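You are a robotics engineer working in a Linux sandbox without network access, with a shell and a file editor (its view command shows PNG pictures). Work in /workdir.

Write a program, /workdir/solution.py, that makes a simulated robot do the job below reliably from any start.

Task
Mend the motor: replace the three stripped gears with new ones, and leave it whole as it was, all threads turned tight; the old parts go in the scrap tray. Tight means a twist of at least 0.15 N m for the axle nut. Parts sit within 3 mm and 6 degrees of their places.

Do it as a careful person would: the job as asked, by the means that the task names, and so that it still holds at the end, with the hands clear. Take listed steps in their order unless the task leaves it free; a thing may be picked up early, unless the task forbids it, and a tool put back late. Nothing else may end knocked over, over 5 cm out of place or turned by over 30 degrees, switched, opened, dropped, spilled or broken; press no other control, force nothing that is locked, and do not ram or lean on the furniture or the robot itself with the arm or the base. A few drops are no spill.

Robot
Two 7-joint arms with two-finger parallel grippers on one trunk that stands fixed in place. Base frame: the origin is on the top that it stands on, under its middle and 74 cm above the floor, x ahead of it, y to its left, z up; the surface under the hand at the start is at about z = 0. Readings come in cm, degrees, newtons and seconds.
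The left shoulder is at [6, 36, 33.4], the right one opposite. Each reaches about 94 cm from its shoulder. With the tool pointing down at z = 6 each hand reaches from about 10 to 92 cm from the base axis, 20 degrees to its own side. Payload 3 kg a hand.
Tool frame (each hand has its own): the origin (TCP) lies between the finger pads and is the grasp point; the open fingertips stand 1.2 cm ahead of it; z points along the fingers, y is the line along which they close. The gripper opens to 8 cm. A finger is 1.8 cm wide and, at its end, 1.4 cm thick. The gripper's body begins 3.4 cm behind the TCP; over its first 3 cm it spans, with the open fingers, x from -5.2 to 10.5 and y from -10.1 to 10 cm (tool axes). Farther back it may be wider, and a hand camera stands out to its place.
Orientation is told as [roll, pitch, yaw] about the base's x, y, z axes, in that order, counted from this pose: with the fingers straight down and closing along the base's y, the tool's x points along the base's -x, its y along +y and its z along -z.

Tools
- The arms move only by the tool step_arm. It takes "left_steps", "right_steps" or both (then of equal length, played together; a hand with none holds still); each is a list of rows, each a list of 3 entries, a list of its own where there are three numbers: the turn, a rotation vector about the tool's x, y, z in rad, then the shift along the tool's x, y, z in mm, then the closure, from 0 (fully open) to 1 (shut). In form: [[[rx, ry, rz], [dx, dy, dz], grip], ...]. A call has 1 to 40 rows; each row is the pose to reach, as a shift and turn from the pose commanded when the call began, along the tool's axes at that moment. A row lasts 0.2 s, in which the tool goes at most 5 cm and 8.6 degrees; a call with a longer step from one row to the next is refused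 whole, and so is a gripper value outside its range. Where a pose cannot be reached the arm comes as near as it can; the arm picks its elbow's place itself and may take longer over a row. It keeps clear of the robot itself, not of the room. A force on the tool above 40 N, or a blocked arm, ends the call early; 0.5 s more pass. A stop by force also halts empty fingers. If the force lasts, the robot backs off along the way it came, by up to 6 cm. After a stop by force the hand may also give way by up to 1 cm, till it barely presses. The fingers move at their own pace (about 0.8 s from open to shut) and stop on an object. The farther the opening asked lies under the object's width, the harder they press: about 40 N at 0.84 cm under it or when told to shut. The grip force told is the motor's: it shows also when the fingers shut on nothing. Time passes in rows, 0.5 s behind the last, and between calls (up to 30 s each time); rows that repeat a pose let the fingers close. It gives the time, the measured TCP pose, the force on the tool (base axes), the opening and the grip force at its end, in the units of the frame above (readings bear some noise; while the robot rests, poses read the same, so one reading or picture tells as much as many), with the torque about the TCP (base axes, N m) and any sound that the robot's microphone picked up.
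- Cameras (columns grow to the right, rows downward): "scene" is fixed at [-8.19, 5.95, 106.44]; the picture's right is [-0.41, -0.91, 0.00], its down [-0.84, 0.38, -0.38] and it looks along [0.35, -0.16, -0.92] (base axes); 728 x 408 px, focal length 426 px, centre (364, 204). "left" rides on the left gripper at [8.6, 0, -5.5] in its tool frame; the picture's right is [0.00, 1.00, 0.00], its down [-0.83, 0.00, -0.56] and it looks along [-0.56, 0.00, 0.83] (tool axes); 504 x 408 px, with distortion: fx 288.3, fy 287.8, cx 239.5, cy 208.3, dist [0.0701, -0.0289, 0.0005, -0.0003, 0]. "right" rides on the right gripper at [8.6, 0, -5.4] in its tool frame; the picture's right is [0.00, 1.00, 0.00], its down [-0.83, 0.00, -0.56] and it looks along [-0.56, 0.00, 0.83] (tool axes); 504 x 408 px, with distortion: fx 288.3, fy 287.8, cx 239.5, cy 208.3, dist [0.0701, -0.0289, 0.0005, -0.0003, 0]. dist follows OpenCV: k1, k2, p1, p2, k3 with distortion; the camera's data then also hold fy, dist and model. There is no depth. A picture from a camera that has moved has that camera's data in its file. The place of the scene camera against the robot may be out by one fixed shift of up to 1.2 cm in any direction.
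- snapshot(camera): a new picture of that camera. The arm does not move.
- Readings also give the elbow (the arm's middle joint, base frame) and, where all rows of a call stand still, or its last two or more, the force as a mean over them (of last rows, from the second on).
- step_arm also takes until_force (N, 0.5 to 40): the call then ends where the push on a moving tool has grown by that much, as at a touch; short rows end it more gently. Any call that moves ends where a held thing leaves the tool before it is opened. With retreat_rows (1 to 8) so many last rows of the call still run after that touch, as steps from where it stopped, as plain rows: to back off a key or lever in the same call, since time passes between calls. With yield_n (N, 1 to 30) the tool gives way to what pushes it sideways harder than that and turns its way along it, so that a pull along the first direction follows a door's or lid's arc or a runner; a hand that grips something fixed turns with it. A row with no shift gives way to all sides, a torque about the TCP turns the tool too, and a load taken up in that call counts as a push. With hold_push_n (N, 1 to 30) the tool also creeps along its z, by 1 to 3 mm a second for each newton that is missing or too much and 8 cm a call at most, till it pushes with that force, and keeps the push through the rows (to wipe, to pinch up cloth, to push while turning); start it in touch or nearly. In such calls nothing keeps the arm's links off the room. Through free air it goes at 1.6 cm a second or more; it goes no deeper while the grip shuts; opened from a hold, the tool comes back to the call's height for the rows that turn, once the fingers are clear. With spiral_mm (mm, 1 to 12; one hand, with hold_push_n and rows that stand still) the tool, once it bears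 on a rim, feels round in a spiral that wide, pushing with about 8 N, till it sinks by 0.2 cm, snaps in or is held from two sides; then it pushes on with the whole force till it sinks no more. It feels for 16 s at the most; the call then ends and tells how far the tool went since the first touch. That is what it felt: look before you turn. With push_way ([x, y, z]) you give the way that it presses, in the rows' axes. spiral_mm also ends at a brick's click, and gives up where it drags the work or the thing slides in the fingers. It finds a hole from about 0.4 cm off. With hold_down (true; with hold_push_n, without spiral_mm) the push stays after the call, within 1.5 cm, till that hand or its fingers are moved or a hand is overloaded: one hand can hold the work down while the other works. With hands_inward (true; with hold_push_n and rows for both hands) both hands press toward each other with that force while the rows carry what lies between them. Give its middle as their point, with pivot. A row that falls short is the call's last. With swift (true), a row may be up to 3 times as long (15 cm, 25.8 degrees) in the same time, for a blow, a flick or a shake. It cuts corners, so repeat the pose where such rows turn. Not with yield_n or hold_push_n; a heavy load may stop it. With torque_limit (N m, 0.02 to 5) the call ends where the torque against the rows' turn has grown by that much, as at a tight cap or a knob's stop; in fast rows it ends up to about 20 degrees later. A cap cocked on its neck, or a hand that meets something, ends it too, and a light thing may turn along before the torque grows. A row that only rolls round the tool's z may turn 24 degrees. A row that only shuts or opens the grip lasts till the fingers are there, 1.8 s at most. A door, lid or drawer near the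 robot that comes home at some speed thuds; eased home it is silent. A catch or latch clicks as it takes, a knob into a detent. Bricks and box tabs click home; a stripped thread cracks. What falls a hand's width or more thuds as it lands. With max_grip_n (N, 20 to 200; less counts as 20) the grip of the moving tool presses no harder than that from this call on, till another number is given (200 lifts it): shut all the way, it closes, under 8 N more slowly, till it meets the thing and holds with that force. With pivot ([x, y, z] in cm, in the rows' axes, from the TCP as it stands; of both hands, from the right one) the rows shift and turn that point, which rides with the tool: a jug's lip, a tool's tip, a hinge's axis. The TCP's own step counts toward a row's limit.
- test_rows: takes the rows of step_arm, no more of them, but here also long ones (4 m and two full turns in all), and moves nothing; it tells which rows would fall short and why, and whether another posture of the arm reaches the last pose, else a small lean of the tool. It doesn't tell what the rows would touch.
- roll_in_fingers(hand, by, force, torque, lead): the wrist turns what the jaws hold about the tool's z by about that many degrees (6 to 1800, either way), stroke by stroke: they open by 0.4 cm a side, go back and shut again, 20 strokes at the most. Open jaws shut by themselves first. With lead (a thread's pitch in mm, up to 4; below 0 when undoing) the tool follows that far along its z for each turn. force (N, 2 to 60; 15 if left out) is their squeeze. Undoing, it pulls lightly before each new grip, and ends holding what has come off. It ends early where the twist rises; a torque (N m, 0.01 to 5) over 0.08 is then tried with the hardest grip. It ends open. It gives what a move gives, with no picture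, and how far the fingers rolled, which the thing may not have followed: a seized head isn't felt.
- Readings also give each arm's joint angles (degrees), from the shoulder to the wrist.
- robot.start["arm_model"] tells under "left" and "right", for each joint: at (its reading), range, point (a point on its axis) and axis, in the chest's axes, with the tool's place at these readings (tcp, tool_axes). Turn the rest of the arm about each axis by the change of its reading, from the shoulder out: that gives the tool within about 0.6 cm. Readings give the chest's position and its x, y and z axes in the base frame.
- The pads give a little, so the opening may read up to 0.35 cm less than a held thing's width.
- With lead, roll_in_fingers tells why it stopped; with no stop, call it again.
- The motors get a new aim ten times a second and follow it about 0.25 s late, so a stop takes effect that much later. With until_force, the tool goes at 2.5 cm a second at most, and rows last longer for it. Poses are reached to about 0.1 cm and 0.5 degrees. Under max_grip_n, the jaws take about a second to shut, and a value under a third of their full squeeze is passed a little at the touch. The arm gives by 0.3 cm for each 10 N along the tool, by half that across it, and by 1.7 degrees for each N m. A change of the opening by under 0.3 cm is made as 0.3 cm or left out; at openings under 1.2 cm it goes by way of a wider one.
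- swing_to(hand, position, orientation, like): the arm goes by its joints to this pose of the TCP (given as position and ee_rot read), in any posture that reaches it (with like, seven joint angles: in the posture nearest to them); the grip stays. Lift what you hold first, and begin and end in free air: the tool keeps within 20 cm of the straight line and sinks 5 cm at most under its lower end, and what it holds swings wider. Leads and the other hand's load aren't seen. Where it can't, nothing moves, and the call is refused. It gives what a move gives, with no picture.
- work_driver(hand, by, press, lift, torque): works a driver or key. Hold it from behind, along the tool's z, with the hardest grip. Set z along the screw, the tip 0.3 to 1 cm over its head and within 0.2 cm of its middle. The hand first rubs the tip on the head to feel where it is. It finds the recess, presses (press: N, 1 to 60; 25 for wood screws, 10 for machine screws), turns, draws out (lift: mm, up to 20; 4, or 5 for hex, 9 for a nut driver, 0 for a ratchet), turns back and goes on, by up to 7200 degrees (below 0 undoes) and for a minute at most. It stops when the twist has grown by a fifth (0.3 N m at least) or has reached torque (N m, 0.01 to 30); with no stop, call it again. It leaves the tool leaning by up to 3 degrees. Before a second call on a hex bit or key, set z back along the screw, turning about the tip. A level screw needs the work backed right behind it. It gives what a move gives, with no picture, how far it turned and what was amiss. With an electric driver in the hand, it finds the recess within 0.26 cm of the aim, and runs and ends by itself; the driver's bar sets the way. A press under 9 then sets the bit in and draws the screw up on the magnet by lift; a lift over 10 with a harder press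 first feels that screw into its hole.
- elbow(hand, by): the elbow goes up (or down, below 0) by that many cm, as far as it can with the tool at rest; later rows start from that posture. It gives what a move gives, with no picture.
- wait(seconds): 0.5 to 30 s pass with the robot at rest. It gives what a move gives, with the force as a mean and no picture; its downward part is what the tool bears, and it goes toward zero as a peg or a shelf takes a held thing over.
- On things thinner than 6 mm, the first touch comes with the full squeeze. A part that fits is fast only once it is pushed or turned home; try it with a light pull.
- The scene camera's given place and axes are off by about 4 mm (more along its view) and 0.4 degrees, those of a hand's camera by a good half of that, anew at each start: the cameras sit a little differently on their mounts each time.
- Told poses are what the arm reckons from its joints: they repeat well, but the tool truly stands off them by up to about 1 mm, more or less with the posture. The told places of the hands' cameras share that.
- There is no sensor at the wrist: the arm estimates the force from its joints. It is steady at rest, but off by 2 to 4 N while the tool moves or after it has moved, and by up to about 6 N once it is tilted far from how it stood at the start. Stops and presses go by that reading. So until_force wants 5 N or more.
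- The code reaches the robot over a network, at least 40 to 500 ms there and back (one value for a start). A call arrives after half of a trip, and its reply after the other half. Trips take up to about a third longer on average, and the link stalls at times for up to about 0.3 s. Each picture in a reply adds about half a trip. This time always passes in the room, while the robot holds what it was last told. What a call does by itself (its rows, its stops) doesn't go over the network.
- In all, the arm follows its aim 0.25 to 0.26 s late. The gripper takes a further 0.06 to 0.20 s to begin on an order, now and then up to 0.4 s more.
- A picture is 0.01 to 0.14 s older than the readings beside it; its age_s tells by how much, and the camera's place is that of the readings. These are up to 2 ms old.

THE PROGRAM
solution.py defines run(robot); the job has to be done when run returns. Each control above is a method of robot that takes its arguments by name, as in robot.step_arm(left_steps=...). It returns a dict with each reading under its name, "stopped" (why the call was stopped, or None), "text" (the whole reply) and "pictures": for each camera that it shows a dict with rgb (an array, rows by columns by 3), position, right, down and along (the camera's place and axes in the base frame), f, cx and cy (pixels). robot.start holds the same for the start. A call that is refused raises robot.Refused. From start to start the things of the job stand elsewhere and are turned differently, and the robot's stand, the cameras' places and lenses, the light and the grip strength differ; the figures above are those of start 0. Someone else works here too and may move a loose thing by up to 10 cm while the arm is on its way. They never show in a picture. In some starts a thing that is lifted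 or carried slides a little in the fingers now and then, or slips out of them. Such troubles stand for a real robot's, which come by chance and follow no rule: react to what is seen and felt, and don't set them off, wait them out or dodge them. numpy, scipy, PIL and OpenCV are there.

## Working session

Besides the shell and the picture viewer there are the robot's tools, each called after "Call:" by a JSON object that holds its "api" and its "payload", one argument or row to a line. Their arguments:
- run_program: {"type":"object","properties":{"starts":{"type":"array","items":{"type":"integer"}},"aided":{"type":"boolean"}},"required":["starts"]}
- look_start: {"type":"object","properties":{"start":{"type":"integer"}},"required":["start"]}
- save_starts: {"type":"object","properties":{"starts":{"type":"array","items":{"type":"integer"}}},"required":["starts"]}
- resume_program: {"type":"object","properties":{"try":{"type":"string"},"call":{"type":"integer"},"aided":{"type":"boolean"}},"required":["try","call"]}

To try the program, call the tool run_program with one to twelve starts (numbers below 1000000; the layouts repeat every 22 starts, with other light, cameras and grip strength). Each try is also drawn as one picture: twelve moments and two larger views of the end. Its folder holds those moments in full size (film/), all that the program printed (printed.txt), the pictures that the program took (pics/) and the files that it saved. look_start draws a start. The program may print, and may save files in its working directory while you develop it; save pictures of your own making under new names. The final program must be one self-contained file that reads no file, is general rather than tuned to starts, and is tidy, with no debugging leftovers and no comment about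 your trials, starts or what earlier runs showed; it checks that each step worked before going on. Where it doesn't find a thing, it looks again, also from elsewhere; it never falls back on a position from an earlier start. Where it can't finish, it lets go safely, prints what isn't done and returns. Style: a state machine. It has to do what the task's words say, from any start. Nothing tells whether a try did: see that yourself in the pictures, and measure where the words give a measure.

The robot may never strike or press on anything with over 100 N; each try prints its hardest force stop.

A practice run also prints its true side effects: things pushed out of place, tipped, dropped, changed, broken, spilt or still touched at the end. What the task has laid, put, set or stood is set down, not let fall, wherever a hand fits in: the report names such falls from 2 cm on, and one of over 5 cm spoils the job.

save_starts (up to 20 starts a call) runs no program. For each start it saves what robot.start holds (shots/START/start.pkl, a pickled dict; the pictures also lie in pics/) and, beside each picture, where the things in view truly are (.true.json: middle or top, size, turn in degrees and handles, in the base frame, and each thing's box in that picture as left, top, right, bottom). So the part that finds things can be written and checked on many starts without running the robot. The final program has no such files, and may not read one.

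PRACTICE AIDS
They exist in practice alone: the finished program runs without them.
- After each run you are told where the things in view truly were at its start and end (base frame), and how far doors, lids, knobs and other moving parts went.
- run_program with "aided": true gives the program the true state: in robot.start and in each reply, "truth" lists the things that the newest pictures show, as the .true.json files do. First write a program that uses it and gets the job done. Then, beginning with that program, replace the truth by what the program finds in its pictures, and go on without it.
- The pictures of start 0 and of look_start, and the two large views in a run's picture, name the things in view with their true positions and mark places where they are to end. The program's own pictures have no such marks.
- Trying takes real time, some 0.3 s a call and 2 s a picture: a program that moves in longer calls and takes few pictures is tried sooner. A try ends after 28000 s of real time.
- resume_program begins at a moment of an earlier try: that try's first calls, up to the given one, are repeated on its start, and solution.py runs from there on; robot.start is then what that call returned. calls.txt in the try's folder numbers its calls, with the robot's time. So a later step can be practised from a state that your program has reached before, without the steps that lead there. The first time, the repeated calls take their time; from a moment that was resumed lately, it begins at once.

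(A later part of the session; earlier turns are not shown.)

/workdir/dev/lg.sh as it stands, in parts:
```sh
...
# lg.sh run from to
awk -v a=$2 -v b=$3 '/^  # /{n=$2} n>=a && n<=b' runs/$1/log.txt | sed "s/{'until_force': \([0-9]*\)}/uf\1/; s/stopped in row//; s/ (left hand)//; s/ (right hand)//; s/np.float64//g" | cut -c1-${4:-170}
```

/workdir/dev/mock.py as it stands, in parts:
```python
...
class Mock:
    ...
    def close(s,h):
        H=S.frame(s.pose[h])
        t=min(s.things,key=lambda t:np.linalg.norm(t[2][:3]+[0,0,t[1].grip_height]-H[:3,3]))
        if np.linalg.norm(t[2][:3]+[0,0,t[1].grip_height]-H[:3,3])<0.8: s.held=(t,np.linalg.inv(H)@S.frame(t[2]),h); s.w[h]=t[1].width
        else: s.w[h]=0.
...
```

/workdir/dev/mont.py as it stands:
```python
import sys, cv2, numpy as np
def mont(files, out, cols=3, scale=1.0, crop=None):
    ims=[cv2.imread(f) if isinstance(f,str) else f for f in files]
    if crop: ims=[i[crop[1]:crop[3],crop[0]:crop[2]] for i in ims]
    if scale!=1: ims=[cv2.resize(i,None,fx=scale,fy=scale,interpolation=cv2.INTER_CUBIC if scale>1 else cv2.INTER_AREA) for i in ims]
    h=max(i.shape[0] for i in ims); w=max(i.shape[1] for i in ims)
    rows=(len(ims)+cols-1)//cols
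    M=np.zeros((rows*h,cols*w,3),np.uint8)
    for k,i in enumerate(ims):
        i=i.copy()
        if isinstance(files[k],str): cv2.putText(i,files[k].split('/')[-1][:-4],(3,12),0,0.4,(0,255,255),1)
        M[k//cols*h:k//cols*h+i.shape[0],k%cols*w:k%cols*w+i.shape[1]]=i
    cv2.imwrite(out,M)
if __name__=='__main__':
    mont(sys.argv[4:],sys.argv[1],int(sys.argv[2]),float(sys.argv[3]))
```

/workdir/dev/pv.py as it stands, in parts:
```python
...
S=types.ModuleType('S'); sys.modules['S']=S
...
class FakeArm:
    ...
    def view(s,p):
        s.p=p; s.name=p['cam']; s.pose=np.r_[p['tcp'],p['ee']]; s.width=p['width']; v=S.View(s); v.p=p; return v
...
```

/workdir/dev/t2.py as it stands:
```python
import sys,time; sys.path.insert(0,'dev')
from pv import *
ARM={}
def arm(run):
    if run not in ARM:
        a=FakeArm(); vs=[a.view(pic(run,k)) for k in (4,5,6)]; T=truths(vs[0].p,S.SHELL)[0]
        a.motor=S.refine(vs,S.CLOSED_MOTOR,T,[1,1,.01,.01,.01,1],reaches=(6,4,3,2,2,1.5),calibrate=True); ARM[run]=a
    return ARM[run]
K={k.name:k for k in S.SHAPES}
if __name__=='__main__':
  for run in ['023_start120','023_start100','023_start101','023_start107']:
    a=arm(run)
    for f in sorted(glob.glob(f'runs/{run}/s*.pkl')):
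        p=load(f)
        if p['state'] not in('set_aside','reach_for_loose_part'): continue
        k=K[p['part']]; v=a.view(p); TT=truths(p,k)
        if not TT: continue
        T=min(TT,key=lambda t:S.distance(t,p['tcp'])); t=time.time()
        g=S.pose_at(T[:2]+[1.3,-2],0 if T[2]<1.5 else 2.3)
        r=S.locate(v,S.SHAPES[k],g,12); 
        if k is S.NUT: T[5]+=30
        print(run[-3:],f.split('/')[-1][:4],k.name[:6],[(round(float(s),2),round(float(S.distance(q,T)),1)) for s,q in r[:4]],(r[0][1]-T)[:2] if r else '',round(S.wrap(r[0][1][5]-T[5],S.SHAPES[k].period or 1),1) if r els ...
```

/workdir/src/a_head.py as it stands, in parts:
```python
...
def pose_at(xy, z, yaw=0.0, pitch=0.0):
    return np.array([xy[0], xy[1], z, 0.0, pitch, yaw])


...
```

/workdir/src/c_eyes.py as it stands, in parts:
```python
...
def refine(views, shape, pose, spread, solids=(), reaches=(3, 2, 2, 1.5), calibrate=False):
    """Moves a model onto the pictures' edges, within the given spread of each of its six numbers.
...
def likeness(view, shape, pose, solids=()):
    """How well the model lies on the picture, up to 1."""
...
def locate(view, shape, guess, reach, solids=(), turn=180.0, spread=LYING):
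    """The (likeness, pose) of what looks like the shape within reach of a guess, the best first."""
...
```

Call:
{"api": "run_program", "payload": {
  "starts": [130,131,132,142],
  "aided": true
}}

```text
start 130: the program ran to its end; ended at 296 s after 183 calls; force stops 0; side effects: none; picture: runs/024_start130/film.png
truly, at the start (base frame, cm): planet gear middle [22.2, -13.9, 2.9], turned -98.0 degrees; planet gear middle [21.3, -21.3, 2.9], turned -67.0 degrees; planet gear middle [20.3, -28.8, 2.9], turned -36.0 degrees; hub shell middle [15.0, 2.0, 9.0], turned -90.0 degrees; axle nut middle [15.0, 2.0, 14.9], turned -90.0 degrees; mot scrap top [24.0, 25.9, 0.4], turned -94.0 degrees; hub motor leaflet middle [42.8, 4.1, 13.3], turned -90.0 degrees
truly, at the end (base frame, cm): planet gear middle [22.2, -13.9, 2.9], turned -98.0 degrees; planet gear middle [21.3, -21.3, 2.9], turned -67.0 degrees; planet gear middle [20.3, -28.8, 2.9], turned -36.0 degrees; hub shell middle [15.0, 2.0, 9.0], turned -90.0 degrees; axle spacer middle [15.0, 2.0, 13.6], turned -90.0 degrees; axle nut middle [15.0, 2.0, 14.9], turned -90.0 degrees; hub motor core middle [15.0, 2.0, 8.0], turned -90.0 degrees; hub motor leaflet middle [42.8, 4.1, 13.3], turned -90.0 degrees; gear board middle [21.3, -21.3, 1.5], turned -98.0 degrees; scrap tray middle [24.0, 25.9, 1.5], turned -94.0 degrees
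survey: the pictures of the motor do not agree
survey: the pictures of the motor do not agree
survey: the pictures of the motor do not agree
survey: the pictures of the motor do not agree
survey: the pictures of the motor do not agree
survey: the pictures of the motor do not agree
NOT DONE: axle nut (set_aside), spacer (set_aside), hub shell (set_aside), retaining plate (set_aside), stripped gear (scrap), stripped gear
real seconds 315

start 131: the program ran to its end; ended at 893 s after 306 calls; force stops 0; side effects: none; picture: runs/024_start131/film.png
truly, at the start (base frame, cm): planet gear middle [23.9, -21.7, 2.9], turned -76.0 degrees; planet gear middle [25.6, -28.9, 2.9], turned -45.0 degrees; planet gear middle [27.4, -36.2, 2.9], turned -14.0 degrees; hub shell middle [15.0, -8.0, 9.0], turned -90.0 degrees; axle spacer middle [15.0, -8.0, 13.6], turned -90.0 degrees; axle nut middle [15.0, -8.0, 14.9], turned -90.0 degrees; hub motor leaflet middle [43.9, -4.6, 13.3], turned -89.0 degrees; yellow lead middle [38.2, -57.6, 0.3]; green lead middle [30.3, -57.5, 0.3]; white lead middle [45.9, -56.0, 0.3]; blue lead middle [22.6, -57.6, 0.3]; gear board middle [25.6, -28.9, 1.5], turned -76.0 degrees; yellow plug middle [36.1, -67.1, 0.6], turned 0.0 degrees; green plug middle [32.3, -67.1, 0.6], turned 0.0 degrees; white plug middle [43.9, -65.6, 0.6], turned 0.0 degrees; yellow plug middle [40.1, -67.1, 0.6], turned 0.0 degrees
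truly, at the end (base frame, cm): hub shell middle [15.0, -8.0, 9.0], turned -90.0 degrees; axle spacer middle [15.0, -8.0, 13.6], turned -50.0 degrees; axle nut middle [15.0, -8.0, 14.9], turned -110.0 degrees; stripped gear middle [27.2, 12.0, 1.0], turned 16.0 degrees; stripped gear middle [25.1, 7.2, 1.0], turned -89.0 degrees; stripped gear middle [23.5, 15.7, 1.0], turned -65.0 degrees; mot scrap top [24.0, 13.7, 0.4], turned -80.0 degrees; hub motor leaflet middle [43.9, -4.6, 13.3], turned -89.0 degrees; hub motor core middle [15.0, -8.0, 8.0], turned -90.0 degrees; gear board middle [25.6, -28.9, 1.5], turned -76.0 degrees; scrap tray middle [24.0, 13.7, 1.5], turned -80.0 degrees
SPIRAL new gear [-0.07 -0.02 -0.15 -0.21  0.39  0.18]
SPIRAL new gear [ 0.02  0.03 -0.15  0.19 -0.11 -0.17]
DONE
real seconds 1444

start 132: the program ran to its end; ended at 816 s after 490 calls; force stops 0; side effects: none; picture: runs/024_start132/film.png
truly, at the start (base frame, cm): planet gear middle [25.6, -20.7, 2.9], turned -96.0 degrees; planet gear middle [24.8, -28.2, 2.9], turned -65.0 degrees; planet gear middle [24.0, -35.6, 2.9], turned -34.0 degrees; hub shell middle [15.0, -8.0, 9.0], turned -90.0 degrees; axle spacer middle [15.0, -8.0, 13.6], turned -90.0 degrees; axle nut middle [15.0, -8.0, 14.9], turned -90.0 degrees; hub motor leaflet middle [44.0, -8.0, 13.3], turned -90.0 degrees; white lead middle [45.9, -56.0, 0.3]; yellow lead middle [38.2, -57.6, 0.3]; green lead middle [30.3, -57.5, 0.3]; white plug middle [43.9, -65.6, 0.6], turned 0.0 degrees; white plug middle [47.9, -65.6, 0.6], turned 0.0 degrees; yellow plug middle [40.1, -67.1, 0.6], turned 0.0 degrees; yellow plug middle [36.1, -67.1, 0.6], turned 0.0 degrees; blue lead middle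 [22.6, -57.6, 0.3]
truly, at the end (base frame, cm): planet gear middle [11.6, -8.0, 8.9], turned -33.0 degrees; planet gear middle [24.8, -28.2, 2.9], turned -65.0 degrees; planet gear middle [24.0, -35.6, 2.9], turned -34.0 degrees; retaining plate middle [51.3, 43.5, 0.7], turned -50.0 degrees; hub shell middle [50.1, 29.9, 4.0], turned 22.0 degrees; axle spacer middle [38.0, 26.0, 0.7], turned -103.0 degrees; axle nut middle [38.1, 22.2, 0.6], turned -83.0 degrees; stripped gear middle [27.0, 15.4, 1.0], turned 14.0 degrees; stripped gear middle [25.2, 10.4, 1.0], turned -74.0 degrees; gear board middle [24.8, -28.2, 1.5], turned -96.0 degrees; hub motor core middle [15.0, -8.0, 8.0], turned -90.0 degrees; hub motor leaflet middle [44.0, -8.0, 13.3], turned -90.0 degrees; blue lead middle [22.6, -57.6, 0.3]; green lead middle [30.3, -57.5, 0.3]; yellow lead middle [38.2, -57.6, 0.3]; white lead middle [45.9, -56.0, 0.3]
MOVED new gear [ 23.83 -30.09   0.     0.     0.     1.23] [ 22.81 -39.     0.    -0.     0.    -4.63]
FOUND [ 24.02 -27.57   0.     0.     0.    -0.  ]
MOVED new gear [ 24.02 -27.57   0.     0.     0.    -0.  ] [ 22.84 -39.37   0.     0.     0.    -6.99]
FOUND [ 23.96 -27.51   0.     0.     0.    -0.  ]
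MOVED new gear [ 23.96 -27.51   0.     0.     0.    -0.  ] [ 22.7  -39.72   0.    -0.     0.    -5.58]
reach_for_loose_part: no way leads there
NOT DONE: new gear (fit), new gear (fit), retaining plate (fit), hub shell (fit), spacer (fit), axle nut (fit)
real seconds 1204

start 142: the program ran to its end; ended at 1013 s after 402 calls; force stops 0; side effects: none; picture: runs/024_start142/film.png
truly, at the start (base frame, cm): planet gear middle [20.5, -3.2, 2.9], turned -80.0 degrees; planet gear middle [21.8, -10.6, 2.9], turned -49.0 degrees; planet gear middle [23.2, -18.0, 2.9], turned -18.0 degrees; hub shell middle [15.0, 12.0, 9.0], turned -90.0 degrees; axle nut middle [15.0, 12.0, 14.9], turned -90.0 degrees; mot scrap top [25.0, 32.9, 0.4], turned -92.0 degrees; hub motor leaflet middle [43.3, 12.2, 13.3], turned -90.0 degrees; yellow t-shirt middle [33.1, 64.1, 3.5], its own corners (two of the hem, then the upper outer ends) [[27.1, 61.7, 0.1], [32.2, 66.4, 0.1], [43.9, 63.1, 0.1], [35.5, 60.3, 0.1]], the middle of its top edge [34.7, 61.9, 7.6], 17% lying open
truly, at the end (base frame, cm): planet gear middle [11.6, 12.0, 8.9], turned -7.0 degrees; planet gear middle [16.7, 9.1, 8.9], turned 153.0 degrees; planet gear middle [16.7, 14.9, 8.9], turned 7.0 degrees; hub shell middle [15.0, 12.0, 9.0], turned -90.0 degrees; axle spacer middle [15.0, 12.0, 13.6], turned -137.0 degrees; axle nut middle [15.0, 12.0, 14.9], turned 7.0 degrees; stripped gear middle [25.1, 37.5, 1.0], turned 135.0 degrees; stripped gear middle [28.0, 30.7, 1.0], turned -10.0 degrees; stripped gear middle [24.8, 26.3, 1.0], turned 90.0 degrees; mot scrap top [25.0, 32.9, 0.4], turned -92.0 degrees; hub motor leaflet middle [43.3, 12.2, 13.3], turned -90.0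 degrees; hub motor core middle [15.0, 12.0, 8.0], turned -90.0 degrees; scrap tray middle [25.0, 32.9, 1.5], turned -92.0 degrees
reach_into_motor: a pose is out of reach
scrap: a pose is out of reach
SPIRAL new gear [ 0.01  0.01 -0.14 -0.11 -0.11 -0.15]
SPIRAL new gear [ 0.01 -0.03 -0.16  0.01 -0.01  0.14]
SPIRAL spacer [ 0.02  0.04 -0.24 -0.21 -0.02  0.  ]
SPIRAL axle nut [-0.    0.01 -0.04  0.1   0.41 -0.  ]
DONE
real seconds 1644
```

```bash
cd /workdir && grep -v -e '^  #' -e '^   pic' -e '^   test' runs/024_start132/log.txt | cut -c1-150 | sed -n '1,200p' | grep -v -e 'STATE grasp' -e 'STATE lift' -e 'STATE next_move' -e 'STATE carry' -e move_done| tail -n +32 | head -40; python dev/mont.py v/a.png 4 0.9 runs/024_start130/s00[4-6]*.png runs/024_start130/s001*.png; python - <<'E'
import sys; sys.path.insert(0,'/workdir/dev')
from t2 import *
run='024_start130'; a=FakeArm(); close=[a.view(pic(run,k)) for k in (4,5,6)]; wide=a.view(pic(run,1))
m=S.locate(close[0],S.CLOSED_MOTOR,S.pose_at([15,2],5),2); print(m)
h=S.refine(close,S.CLOSED_MOTOR,m[0][1],S.LYING,reaches=(6,4,3,2),calibrate=True); print(h,a.mount,[S.likeness(v,S.CLOSED_MOTOR,h) for v in close])
h=S.refine(close+[wide],S.CLOSED_MOTOR,h,S.LYING,calibrate=True); print(h,a.mount,[S.likeness(v,S.CLOSED_MOTOR,h) for v in close+[wide]])
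E
```

```text
STATE reach_for_loose_part new gear
  . HELD [   0.07   -0.07   -1.36    0.16   -0.25 -123.09] [   0.12   -0.     -1.36    0.16   -0.24 -123.66]
STATE fit new gear
  . HELD [   0.12   -0.     -1.36    0.16   -0.24 -123.66] [   0.15   -0.01   -1.36    0.17   -0.23 -123.75]
  . FIT new gear [-0.04 -0.01  0.    0.12 -0.31  0.27]
STATE check_seat new gear
  . SEAT new gear [ 0.   -0.05  0.06  0.    0.    0.74]
STATE reach_for_loose_part new gear
lift: the part has left the fingers
STATE recover new gear
STATE search new gear
FOUND [ 23.42 -37.41   0.    -0.     0.    -0.  ]
STATE reach_for_loose_part new gear
MOVED new gear [ 23.42 -37.41   0.    -0.     0.    -0.  ] [ 22.33 -36.05   0.    -0.     0.     6.8 ]
STATE reach_for_loose_part new gear
grasp: the fingers met something
STATE recover new gear
STATE search new gear
FOUND [ 24.  -27.8   0.    0.    0.   -0. ]
STATE reach_for_loose_part new gear
MOVED new gear [ 24.  -27.8   0.    0.    0.   -0. ] [ 24.06 -30.05   0.     0.     0.     1.11]
STATE reach_for_loose_part new gear
STATE search new gear
FOUND [ 23.49 -37.32   0.    -0.     0.    -0.  ]
STATE reach_for_loose_part new gear
MOVED new gear [ 23.49 -37.32   0.    -0.     0.    -0.  ] [ 22.26 -36.13   0.     0.     0.    -6.49]
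STATE reach_for_loose_part new gear
grasp: the fingers met something
STATE recover new gear
STATE search new gear
FOUND [ 24.02 -27.83   0.     0.     0.    -0.  ]
STATE reach_for_loose_part new gear
MOVED new gear [ 24.02 -27.83   0.     0.     0.    -0.  ] [ 22.91 -39.31   0.     0.     0.    -8.92]
STATE reach_for_loose_part new gear
STATE search new gear
FOUND [ 24.   -27.51   0.     0.     0.    -0.  ]
STATE reach_for_loose_part new gear
MOVED new gear [ 24.   -27.51   0.     0.     0.    -0.  ] [ 22.71 -39.67   0.    -0.     0.    -6.1 ]
STATE reach_for_loose_part new gear
reach_for_loose_part: no way leads there
[(np.float64(0.5661370982299507), array([14.66,  2.08,  5.01, -0.04, -0.07, -9.81]))]
[14.87  2.01  5.01 -0.04 -0.09 -9.96] [-0.01  0.03  0.19 -0.34  0.17  0.12] [np.float64(0.5843738835831916), np.float64(0.38255561315666053), np.float64(0.2819483920965239)]
[14.96  1.98  5.01 -0.05 -0.09 -9.82] [-0.03  0.14  0.26 -0.2   0.29  0.07] [np.float64(0.5964290320013192), np.float64(0.4780065889419101), np.float64(0.5107317077939979), np.float64(0.5429971778210443)]
```

View /workdir/v/a.png

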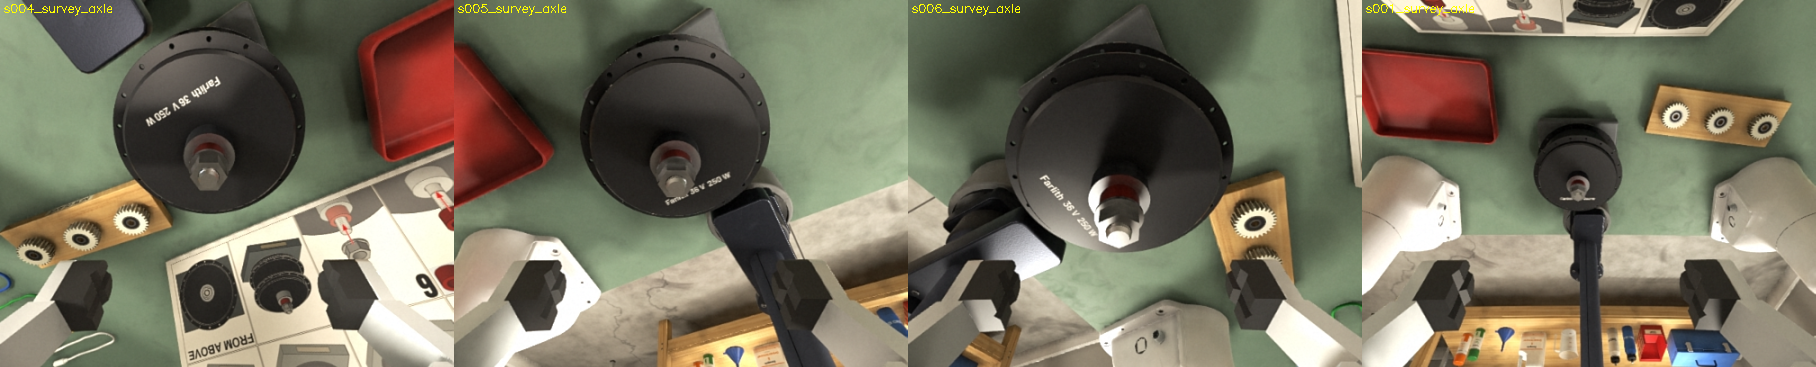

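```bash
cd /workdir && for r in 131 142; do L=runs/024_start$r/log.txt; awk '/STATE fit axle/{f=1} f' $L | grep -v -e pic -e HELD | cut -c1-200 | sed 's/stopped in row//' | tail -n +4 | head -17; done; grep -B4 'out of reach' runs/024_start142/log.txt | grep -v test | cut -c1-200; grep -B5 'left the fingers' runs/024_start132/log.txt | cut -c1-200; grep -h -e SEAT -e FIT runs/024_start1{31,42}/log.txt
```

```text
  # 294 724.3 r1079   [15.04,-8.01,18.73] [-0.5,-0.4,-120.0] [1.5,0.7,0.4] 1.85 [33.9,-4.0,44.8,146.3,5.8,36.7,-46.0]  
  # 295 725.6 r1081   [15.06,-8.02,17.86] [0.1,-0.6,-120.1] [0.7,0.3,0.5] 1.85 [33.6,-2.5,45.0,146.9,3.7,34.5,-44.5]  
  # 296 728.5 r1085  {'until_force': 7} [14.96,-8.06,16.96] [0.2,-0.1,-120.1] [0.9,-0.2,0.3] 1.85 [33.4,-0.7,45.2,146.9,0.7,33.4,-42.1] STOP  10 (left hand): touch 
STATE screw_on axle nut
  # 297 790.2 r1192 roll_in_fingers {'by': 1080, 'force': 30, 'lead': 1.75, 'torque': 0.3} [15.03,-8.01,16.52] [-0.4,-0.7,99.4] [0.0,1.3,-0.5] 2.95 [38.1,0.5,40.4,146.5,-1.3,33.9,-181.1]  ['fingers ro
  . ROLL  16.52
  # 298 850.0 r1335 roll_in_fingers {'by': 1080, 'force': 30, 'lead': 1.75, 'torque': 0.3} [15.0,-8.05,16.16] [-0.7,-0.3,98.7] [-0.7,0.6,-0.5] 2.93 [36.3,1.1,42.1,146.7,-2.7,32.7,-180.6]  ['fingers ro
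  . ROLL  16.16
  # 299 883.2 r1433 roll_in_fingers {'by': 1080, 'force': 30, 'lead': 1.75, 'torque': 0.3} [15.03,-8.04,16.1] [0.2,0.8,-79.8] [0.4,0.7,-1.0] 2.92 [39.2,1.3,39.1,146.4,-2.0,33.4,0.2] STOP the twist at 
  . ROLL the twist at the wrist rose to the torque asked for 16.1
  # 300 884.5 r1435   [14.99,-7.99,20.16] [0.2,0.8,-79.8] [-0.5,1.1,-0.8] 3.22 [39.9,-5.8,39.0,145.3,5.2,40.1,-5.1]  
  # 301 886.4 r1436   [15.0,-8.02,20.24] [0.1,-0.1,-118.4] [-0.8,1.2,0.1] 3.22 [42.8,-6.0,36.0,145.8,5.6,39.0,-44.0]  
  # 302 887.5 r1437 elbow {'by': 15} [15.01,-8.02,20.23] [0.0,0.0,-118.2] [-0.8,1.2,0.1] 3.22 [42.8,-6.0,36.0,145.8,5.5,39.1,-43.8]  ['left hand out of reach, approached as far as the arm can: row 1']
STATE check_seat axle nut
  . SEAT axle nut [ -0.01   0.01  -0.02   0.    -0.   -10.5 ]
STATE move_done axle nut
STATE next_move 
  # 389 839.6 r1210   [15.02,12.09,18.66] [0.1,-0.1,120.0] [0.5,1.9,-0.6] 1.84 [41.2,4.0,37.9,138.8,-3.8,38.1,-37.9]  
  # 390 840.8 r1212   [15.04,12.1,17.89] [0.1,-0.1,120.0] [-0.3,1.5,0.4] 1.84 [41.4,5.2,37.7,139.0,-5.1,37.1,-37.0]  
  # 391 843.5 r1218  {'until_force': 7} [15.01,12.09,17.44] [0.2,0.4,120.0] [-0.2,1.2,0.5] 1.84 [41.5,6.1,37.5,138.7,-6.3,37.1,-36.1] STOP  9 (right hand): touch 
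SPIRAL axle nut [-0.    0.01 -0.04  0.1   0.41 -0.  ]
  # 392 848.9 r1239  {'hold_push_n': 8, 'spiral_mm': 4} [15.07,11.97,16.95] [-0.1,0.2,120.0] [0.0,1.2,0.9] 1.84 [41.5,6.5,37.4,139.3,-7.0,35.8,-35.6] STOP  3 (right hand): it sank and be
STATE screw_on axle nut
  # 393 910.4 r1392 roll_in_fingers {'by': 1080, 'force': 30, 'lead': 1.75, 'torque': 0.3} [15.02,12.04,16.41] [-0.4,0.7,-10.4] [1.0,1.0,-0.6] 2.96 [49.1,7.0,29.7,139.1,-4.8,35.4,93.0]  ['fingers roll
  . ROLL  16.41
  # 394 980.0 r1566 roll_in_fingers {'by': 1080, 'force': 30, 'lead': 1.75, 'torque': 0.3} [15.0,12.02,15.79] [0.8,0.1,-11.5] [0.9,1.0,-1.3] 2.96 [50.0,7.4,28.8,140.0,-6.3,32.8,95.4]  ['fingers rolled
  . ROLL  15.79
  # 395 1002.1 r1630 roll_in_fingers {'by': 1080, 'force': 30, 'lead': 1.75, 'torque': 0.3} [15.02,12.04,15.77] [0.2,-0.4,95.7] [1.3,2.1,-1.4] 2.96 [39.0,8.7,39.5,139.6,-9.4,33.6,-9.7] STOP the twist 
  . ROLL the twist at the wrist rose to the torque asked for 15.77
  # 396 1003.5 r1632   [14.99,12.03,20.25] [0.2,-0.5,95.6] [0.3,1.3,-2.6] 3.26 [37.7,1.3,41.6,138.8,-0.9,39.8,-15.7]  
  # 397 1005.1 r1634   [15.02,12.01,20.15] [0.3,0.0,119.7] [0.4,1.7,-1.7] 3.26 [37.3,1.8,42.0,138.3,-1.5,40.6,-39.3]  
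  # 398 1006.2 r1635 elbow {'by': 15} [15.01,12.01,20.16] [0.3,0.0,119.5] [0.5,1.8,-1.5] 3.26 [37.3,1.7,42.0,138.3,-1.5,40.6,-39.1]  ['right hand out of reach, approached as far as the arm can: row 1'
STATE check_seat axle nut
  . SEAT axle nut [ -0.02  -0.01  -0.09  -0.     0.   -32.7 ]
  # 61 285.6 r475   [15.1,11.96,19.98] [-0.1,0.8,-48.6] [-0.1,1.9,-2.0] 1.84 [-7.9,36.6,88.1,135.6,-46.9,53.3,-199.4]  
  # 62 286.6 r477   [15.07,11.99,20.51] [-0.1,0.8,-48.6] [0.2,1.9,-1.9] 1.84 [-8.7,36.6,89.2,135.5,-46.4,54.0,-199.6]  
  # 63 291.8 r486   [15.08,12.04,20.48] [0.0,0.2,160.7] [0.0,1.6,-2.2] 1.84 [1.3,4.3,77.9,138.3,-6.7,41.0,-76.6]  
  # 64 293.9 r489   [15.07,11.94,20.54] [-0.1,0.1,119.1] [0.0,1.0,-1.4] 1.84 [6.1,2.3,73.1,138.4,-3.6,41.0,-37.2]  
  # 65 294.9 r490 elbow {'by': 15} [15.06,11.94,20.54] [-0.1,0.1,119.3] [0.0,1.0,-1.3] 1.84 [6.1,2.4,73.1,138.4,-3.6,41.0,-37.3]  ['right hand out of reach, approached as far as the arm can: row 1']
--
STATE move_done stripped gear
STATE next_move stripped gear
STATE reach_into_motor stripped gear
  # 150 467.4 r702   [28.34,16.61,19.32] [-0.1,0.0,15.7] [0.7,1.3,-1.4] 5.41 [52.7,14.8,14.6,121.7,-5.4,44.1,55.0]  
  # 151 470.2 r704   [17.98,9.9,19.21] [-0.2,0.3,-43.3] [0.9,1.3,-2.1] 5.41 [59.8,0.3,15.5,141.4,0.4,38.3,118.3]  ['right hand out of reach, approached as far as the arm can: row 10 (row 10: joint 7 a
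reach_into_motor: a pose is out of reach
--
  # 167 492.6 r730   [25.68,24.81,21.95] [-0.5,0.0,80.7] [0.9,0.3,-2.2] 4.22 [-70.2,-29.0,137.5,104.5,22.9,55.3,-23.0]  
  # 168 495.4 r734   [24.96,30.75,18.79] [-0.1,0.0,119.9] [0.8,0.4,0.4] 4.22 [-89.9,-35.6,160.7,91.2,13.4,55.6,-53.4]  ['right hand out of reach, approached as far as the arm can: row 8 (row 8: the ar
scrap: a pose is out of reach
STATE recover stripped gear
   pic s032_recover_stripped (call 169)
  # 170 497.1 r736 elbow {'by': 15} [24.96,30.75,18.76] [-0.1,0.1,120.3] [0.9,0.2,0.7] 4.22 [-90.0,-35.6,160.7,91.1,13.4,55.5,-53.8]  ['right hand out of reach, approached as far as the arm can: row 1
--
  # 395 1002.1 r1630 roll_in_fingers {'by': 1080, 'force': 30, 'lead': 1.75, 'torque': 0.3} [15.02,12.04,15.77] [0.2,-0.4,95.7] [1.3,2.1,-1.4] 2.96 [39.0,8.7,39.5,139.6,-9.4,33.6,-9.7] STOP the twist 
  . ROLL the twist at the wrist rose to the torque asked for 15.77
  # 396 1003.5 r1632   [14.99,12.03,20.25] [0.2,-0.5,95.6] [0.3,1.3,-2.6] 3.26 [37.7,1.3,41.6,138.8,-0.9,39.8,-15.7]  
  # 397 1005.1 r1634   [15.02,12.01,20.15] [0.3,0.0,119.7] [0.4,1.7,-1.7] 3.26 [37.3,1.8,42.0,138.3,-1.5,40.6,-39.3]  
  # 398 1006.2 r1635 elbow {'by': 15} [15.01,12.01,20.16] [0.3,0.0,119.5] [0.5,1.8,-1.5] 3.26 [37.3,1.7,42.0,138.3,-1.5,40.6,-39.1]  ['right hand out of reach, approached as far as the arm can: row 1'
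  # 179 480.9 r770  {'until_force': 7} [24.88,-28.15,3.63] [-0.1,0.1,-119.8] [1.0,-0.7,-0.9] 5.71 [43.3,52.8,34.4,95.2,-39.7,45.0,-23.4]  
  # 180 482.6 r772   [24.87,-28.15,3.6] [-0.1,0.1,-120.2] [1.1,-1.2,-0.2] 4.2 [43.3,52.8,34.5,95.2,-39.8,45.0,-23.8]  
STATE lift new gear
  # 181 484.1 r775   [24.86,-28.13,6.17] [-0.1,0.1,-120.2] [1.8,-2.0,-0.4] 4.2 [42.2,50.0,36.0,96.4,-38.3,46.7,-24.5]  
  # 182 485.3 r777   [24.86,-28.09,8.61] [0.0,0.0,-120.2] [0.7,-0.5,0.2] 0.34 [41.1,47.4,37.4,97.3,-36.9,48.3,-25.2] STOP stopped in row 2 (left hand): the held thing left the tool 
lift: the part has left the fingers
  . FIT new gear [-0.06  0.01 -0.05  0.19  0.39  0.18]
  . SEAT new gear [ 0.    0.01  0.06 -0.    0.   -0.09]
  . FIT new gear [ 0.07 -0.07  0.02  0.3  -0.11  0.08]
  . SEAT new gear [ 0.05  0.02 -0.01  0.   -0.   -0.27]
  . FIT new gear [ 0.03  0.04 -0.03  0.19 -0.11 -0.17]
  . SEAT new gear [-0.03  0.03  0.02 -0.   -0.   -0.12]
  . FIT retaining plate [ 0.04 -0.01  0.02  0.    0.    0.02]
  . SEAT retaining plate [-0.   -0.04 -0.01 -0.    0.    0.44]
  . FIT hub shell [-0.    0.02  0.02 -0.22 -0.03  0.31]
  . SEAT hub shell [-0.01  0.02  0.01  0.    0.01  0.21]
  . FIT spacer [-0.01 -0.    0.02 -0.1  -0.01 -0.1 ]
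  . SEAT spacer [ 0.01 -0.01  0.01 -0.   -0.    0.  ]
  . SEAT axle nut [ -0.01   0.01  -0.02   0.    -0.   -10.5 ]
  . FIT new gear [-0.02 -0.01 -0.03  0.29  0.09 -0.25]
  . SEAT new gear [-0.   -0.01 -0.03 -0.    0.    0.02]
  . FIT new gear [-0.01 -0.01  0.03 -0.01 -0.01  0.13]
  . SEAT new gear [-0.04 -0.03 -0.02  0.   -0.   -0.26]
  . FIT new gear [-0.02 -0.03  0.   -0.39  0.09 -0.06]
  . SEAT new gear [ 0.02 -0.02 -0.05 -0.   -0.    0.48]
  . FIT retaining plate [ 0.   -0.01  0.03  0.11 -0.    0.05]
  . SEAT retaining plate [ 0.   -0.03  0.   -0.    0.    1.14]
  . FIT hub shell [ 0.01 -0.03 -0.03 -0.05 -0.16  0.16]
  . SEAT hub shell [-0.03 -0.02 -0.05 -0.01 -0.01  0.12]
  . FIT spacer [-0.02  0.03 -0.12  0.19  0.08  0.2 ]
  . SEAT spacer [ 0.04  0.02 -0.06  0.    0.    0.  ]
  . SEAT axle nut [ -0.02  -0.01  -0.09  -0.     0.   -32.7 ]
```

```bash
cd /workdir && cat build.sh && wc -l src/*.py dev/*.py && cat src/a_head.py
```

```text
#!/bin/bash
# usage: build.sh stub|dev|final
cd /workdir
case $1 in
 stub) files="src/a_head.py src/b_arm.py dev/stub_eyes.py src/d_job.py dev/devwrap.py";;
 dev) files="src/a_head.py src/b_arm.py src/c_eyes.py src/d_job.py dev/devwrap.py";;
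 final) files="src/a_head.py src/b_arm.py src/c_eyes.py src/d_job.py";;
esac
python - $files <<'P'
import sys
open('/workdir/solution.py','w').write('\n\n\n'.join(open(f).read().strip('\n') for f in sys.argv[1:])+'\n')
P
python -m py_compile solution.py
  128 src/a_head.py
  161 src/b_arm.py
  370 src/c_eyes.py
  587 src/d_job.py
   93 dev/base.py
   24 dev/col.py
   18 dev/data.py
   49 dev/devwrap.py
   57 dev/dims.py
   29 dev/explore1.py
   63 dev/kin.py
   61 dev/mock.py
   15 dev/mont.py
   30 dev/pv.py
   25 dev/stub_eyes.py
   16 dev/t1.py
   22 dev/t2.py
    8 dev/t3.py
   18 dev/t4.py
   14 dev/t5.py
   17 dev/t6.py
   13 dev/topv.py
    5 dev/tr.py
 1823 total
"""Mend the hub motor: take it apart, scrap the stripped gears, fit new ones and close it again.

Lengths are in cm and angles in degrees. A pose is [x, y, z, roll, pitch, yaw] in the base frame.
The pose of a part is that of the middle of its underside. The hand's frame has its origin at the
TCP and lies like the base frame when the fingers point straight down at yaw 0, so its camera
stands on its -x side and a positive pitch leans the hand away from the camera.
"""
from dataclasses import dataclass

import cv2
import numpy as np
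from scipy import ndimage
from scipy.spatial.transform import Rotation


# ---------------------------------------------------------------- geometry

def pose_at(xy, z, yaw=0.0, pitch=0.0):
    return np.array([xy[0], xy[1], z, 0.0, pitch, yaw])


def raised(pose, by):
    return pose + [0, 0, by, 0, 0, 0]


def turned(pose, by):
    return pose + [0, 0, 0, 0, 0, by]


def at_height(pose, z):
    return raised(pose, z - pose[2])


def wrap(angle, period=360.0):
    return (angle + period / 2) % period - period / 2


def heading(angle):
    angle = np.radians(angle)
    return np.stack([np.cos(angle), np.sin(angle)], -1)


def bearing(vector):
    return np.degrees(np.arctan2(vector[..., 1], vector[..., 0]))


def distance(a, b):
    """As seen from above."""
    return np.linalg.norm(np.asarray(a)[..., :2] - np.asarray(b)[..., :2], axis=-1)


def frame(pose):
    matrix = np.eye(4)
    matrix[:3, :3] = Rotation.from_euler('xyz', pose[3:], degrees=True).as_matrix()
    matrix[:3, 3] = pose[:3]
    return matrix


def pose_of(matrix, yaw_near=0.0):
    pose = np.r_[matrix[:3, 3], Rotation.from_matrix(matrix[:3, :3]).as_euler('xyz', degrees=True)]
    pose[5] = yaw_near + wrap(pose[5] - yaw_near)
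    return pose


def carried(matrix, points):
    return points @ matrix[:3, :3].T + matrix[:3, 3]


def local(pose, points):
    """Points seen from an upright thing: along its yaw, across it, and their height."""
    along = heading(pose[5])
    offset = points[..., :2] - pose[:2]
    return offset @ along, offset @ [-along[1], along[0]], points[..., 2]


def line_through(poses, step, turn):
    """Evenly spaced poses on the straight lines from the first pose to the last."""
    line = []
    for start, end in zip(poses, poses[1:]):
        change = end - start
        count = max(np.linalg.norm(change[:3]) / step, np.linalg.norm(change[3:]) / turn, 1)
        line += list(np.linspace(start, end, int(np.ceil(count)) + 1)[1:])
    return line


# ---------------------------------------------------------------- the motor's parts

@dataclass(frozen=True)
class Kind:
    name: str
    radius: float
    height: float
    seat: float         # height of its underside in the motor
    entry: float        # height of its underside where its bore meets the axle or pin
    grip_height: float  # of the TCP over its underside
    width: float        # between the pads
    opening: float      # of the fingers that clears it in the motor
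    leeway: float       # by how much the hand may lean otherwise and still fit it
    lean: float = 0.0   # pitch of the hand that keeps the gripper's body clear of the axle


AXLE_TOP = 15.9
SHELL_TOP = 11.6
PIN_TOP = 10.3
PIN_CIRCLE = 3.375
SUN_TOP = 9.5
SUN_TEETH, GEAR_TEETH, RING_TEETH = 18, 27, 72
TOOTH = 360 / GEAR_TEETH
THREAD_PITCH_MM = 1.75

NUT = Kind('axle nut', 1.25, 1.2, 14.3, AXLE_TOP, 1.55, 1.9, 3.2, 4)
SPACER = Kind('spacer', 1.1, 1.3, 13.0, AXLE_TOP, 1.35, 2.15, 3.35, 20)
SHELL = Kind('hub shell', 7.0, 8.0, 5.0, AXLE_TOP - 6.0, 7.9, 3.4, 4.6, 8)
PLATE = Kind('retaining plate', 4.3, 1.4, 9.6, AXLE_TOP, 1.93, 2.85, 3.75, 6, lean=40)
OLD_GEAR = Kind('stripped gear', 2.175, 1.2, 8.3, PIN_TOP, 1.4, 4.2, 5.4, 17)
NEW_GEAR = Kind('new gear', 2.175, 1.2, 8.3, PIN_TOP, 1.4, 4.2, 5.4, 17)

PEG_SEAT = 2.3
TRAY_SIZE, TRAY_RIM, TRAY_FLOOR = np.array([20.0, 13.0]), 3.0, 0.4
LEAFLET_WIDTH, LEAFLET_DEPTH, LEAFLET_HEIGHT, LEAFLET_SLOPE = 42.0, 19.3, 26.5, 1.75


class Setback(Exception):
    """A step did not work out; the job looks again and repeats it."""


class Slipped(Setback):
    """The part has left the fingers."""
```

```bash
cd /workdir && cat src/b_arm.py
```

```text
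# ---------------------------------------------------------------- the arms

TOOL_AXES = np.array([-1.0, 1.0, -1.0])
SIDES = {'left': 1, 'right': -1}
SHOULDERS = {name: np.array([6.0, 36.0 * side]) for name, side in SIDES.items()}
WRIST = np.array([0.0, 0.0, 20.7])
FULL_OPENING = 8.0


class Arm:
    """One arm. Every move is reckoned from the measured pose, which takes out its lag."""

    def __init__(self, robot, name):
        self.robot, self.name = robot, name
        self.side, self.shoulder = SIDES[name], SHOULDERS[name]
        self.read(robot.start)
        self.opening = self.width
        self.camera_place = carried(np.linalg.inv(frame(self.pose)), np.array(robot.start['pictures'][name]['position']))
        self.mount = np.zeros(6)    # how the camera truly sits, seen from its told place

    def read(self, reply):
        def reading(key):
            return np.array(reply[f'{self.name}_{key}'], float)
        self.pose = np.r_[reading('position'), reading('ee_rot')]
        wrist_yaw = bearing(self.pose[:2] - self.shoulder) + self.side * reading('joint angles')[6]
        self.pose[5] = wrist_yaw + wrap(self.pose[5] - wrist_yaw)
        self.width, self.squeeze = reading('grip_width'), reading('grip_force')
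        return reply

    def easy_yaw(self, xy):
        """The yaw at which the wrist is in the middle of its range there."""
        return bearing(xy[:2] - self.shoulder) - 40 * self.side

    def yaws(self, xy, near, period=360.0):
        """The yaws, whole periods from the given one, that the wrist can take there."""
        middle = self.easy_yaw(xy)
        first = middle + wrap(near - middle, period)
        steps = np.arange(-(360 // period), 360 // period + 1)
        return [yaw for yaw in first + period * steps if abs(yaw - middle) < 170]

    def rows(self, poses):
        back = np.linalg.inv(frame(self.pose))
        grip = float(np.clip(1 - self.opening / FULL_OPENING, 0, 1))
        rows, turn = [], np.zeros(3)
        for pose in poses:
            change = back @ frame(pose)
            before, turn = turn, Rotation.from_matrix(change[:3, :3]).as_rotvec()
            if np.linalg.norm(turn - before) > np.pi:
                turn = turn * (1 - 2 * np.pi / np.linalg.norm(turn))
            rows.append([(turn * TOOL_AXES).tolist(), (10 * change[:3, 3] * TOOL_AXES).tolist(), grip])
        return {f'{self.name}_steps': rows}

    def step(self, poses, **options):
        holding = self.opening == 0 and self.width > 1
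        reply = self.read(self.robot.step_arm(**self.rows(poses), **options))
        if holding and (self.width < 1 or 'left the' in (reply['stopped'] or '')):
            raise Slipped('the part has left the fingers')
        return reply

    def can_follow(self, path):
        line = line_through([self.pose, *path], step=100, turn=80)
        return 'every row is in reach' in self.robot.test_rows(**self.rows(line))['text']

    def move(self, *path, step=3.5):
        """Goes through free air."""
        line = line_through([self.pose, *path], step, turn=7.0)
        for first in range(0, len(line), 22):
            reply = self.step(line[first:first + 22])
            if reply['stopped'] or np.linalg.norm(self.pose[:3] - line[:first + 22][-1][:3]) > 1:
                raise Setback(reply['stopped'] or 'a pose is out of reach')

    def feel_to(self, pose, step=0.15, force=7):
        """Goes slowly till the pose is reached or the hand meets something. True at a touch."""
        step = max(step, np.linalg.norm(pose[:3] - self.pose[:3]) / 36)
        return bool(self.step(line_through([self.pose, pose], step, turn=1.5), until_force=force)['stopped'])

    def set_opening(self, opening):
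        self.opening = opening
        self.step([self.pose])

    def roll(self, by, **options):
        lead = THREAD_PITCH_MM if by > 0 else -THREAD_PITCH_MM
        reply = self.read(self.robot.roll_in_fingers(hand=self.name, by=by, force=30, lead=lead, **options))
        self.opening = 0 if self.squeeze > 5 else self.width
        return reply['stopped'] or ''

    def unwind(self):
        """Turns the wrist to the middle of its range and raises the elbow again."""
        self.move(pose_at(self.pose, self.pose[2], self.easy_yaw(self.pose)))
        self.read(self.robot.elbow(hand=self.name, by=15))

    def swing_to(self, pose, joints):
        self.read(self.robot.swing_to(hand=self.name, position=pose[:3].tolist(),
                                      orientation=wrap(pose[3:]).tolist(), like=joints))

    def rest(self):
        """Goes up and outward, where it leaves the whole table to the other arm."""
        self.move(at_height(self.pose, max(self.pose[2], 45)))
        self.swing_to(np.array([39, 41 * self.side, 60, -12 * self.side, 0, 0]), [20, -35, -22, 108, 0, 107, 0])


# ---------------------------------------------------------------- clearance

def hand_points(opening):
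    """Points on the outside of the fingers, the gripper's body, its camera and the wrist."""
    def block(xs, ys, zs):
        return np.stack(np.meshgrid(xs, ys, zs), -1).reshape(-1, 3)
    both = np.array([-1, 1])
    around = heading(np.arange(0, 360, 45))
    return np.vstack([
        block(0.9 * both, (opening / 2 + 1.4) * both, [-1.2]),
        block(1.0 * both, (opening / 2 + 1.7) * both, [0.7]),
        block(1.1 * both, (opening / 2 + 2.8) * both, [2.4]),
        block(2.2 * both, np.linspace(-10.1, 10.1, 9), [3.4, 10]),
        block([5.2], 1.7 * both, [4.5, 9]),
        block([-10.5, -8, -5], 2.3 * both, [3.6, 9]),
        *[np.c_[6.5 * around, np.full(8, z)] for z in (12, 19, 26)]])


def table_top(points):
    return points[..., 2] + 3


def post(xy, radius, top):
    return lambda points: np.maximum(distance(points, xy) - radius, points[..., 2] - top)


def tray_walls(pose):
    def gap(points):
        along, across, z = local(pose, points)
        outside = np.maximum(abs(along) - TRAY_SIZE[0] / 2, abs(across) - TRAY_SIZE[1] / 2)
        return np.maximum(abs(outside + 0.2) - 0.3, z - TRAY_RIM)
    return gap


def leaflet_wedge(pose):
    def gap(points):
        depth, across, z = local(pose, points)
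        face = (z - LEAFLET_SLOPE * depth) / np.hypot(1, LEAFLET_SLOPE)
        return np.max([face, abs(across) - LEAFLET_WIDTH / 2, depth - LEAFLET_DEPTH, z - LEAFLET_HEIGHT], 0)
    return gap


def riding(points, poses):
    """Where points that ride with the hand are at each of the poses."""
    turns = Rotation.from_euler('xyz', poses[:, 3:], degrees=True).as_matrix()
    return np.einsum('nij,kj->nki', turns, points) + poses[:, None, :3]


def forearm_points(arm, poses):
    """Points on the forearm's lower end, which bulges out to the right of the way the arm reaches."""
    wrists = riding(WRIST[None], poses)
    offsets = np.stack(np.meshgrid([-14, -8.8, -4], [-13, -6, 4], [-5.5, 3]), -1).reshape(-1, 3)
    return riding(offsets, np.c_[wrists[:, 0], np.zeros((len(poses), 2)), bearing(wrists[:, 0, :2] - arm.shoulder)])


def cramp(arm, poses):
    """By how much the wrist comes nearer to its own shoulder than the elbow comfortably folds."""
    wrists = riding(WRIST[None], np.atleast_2d(poses))[:, 0]
    span = np.hypot(distance(wrists, arm.shoulder) - 8.8, wrists[:, 2] - 33.4)
    return max(0.0, 22.0 - span.min())
```

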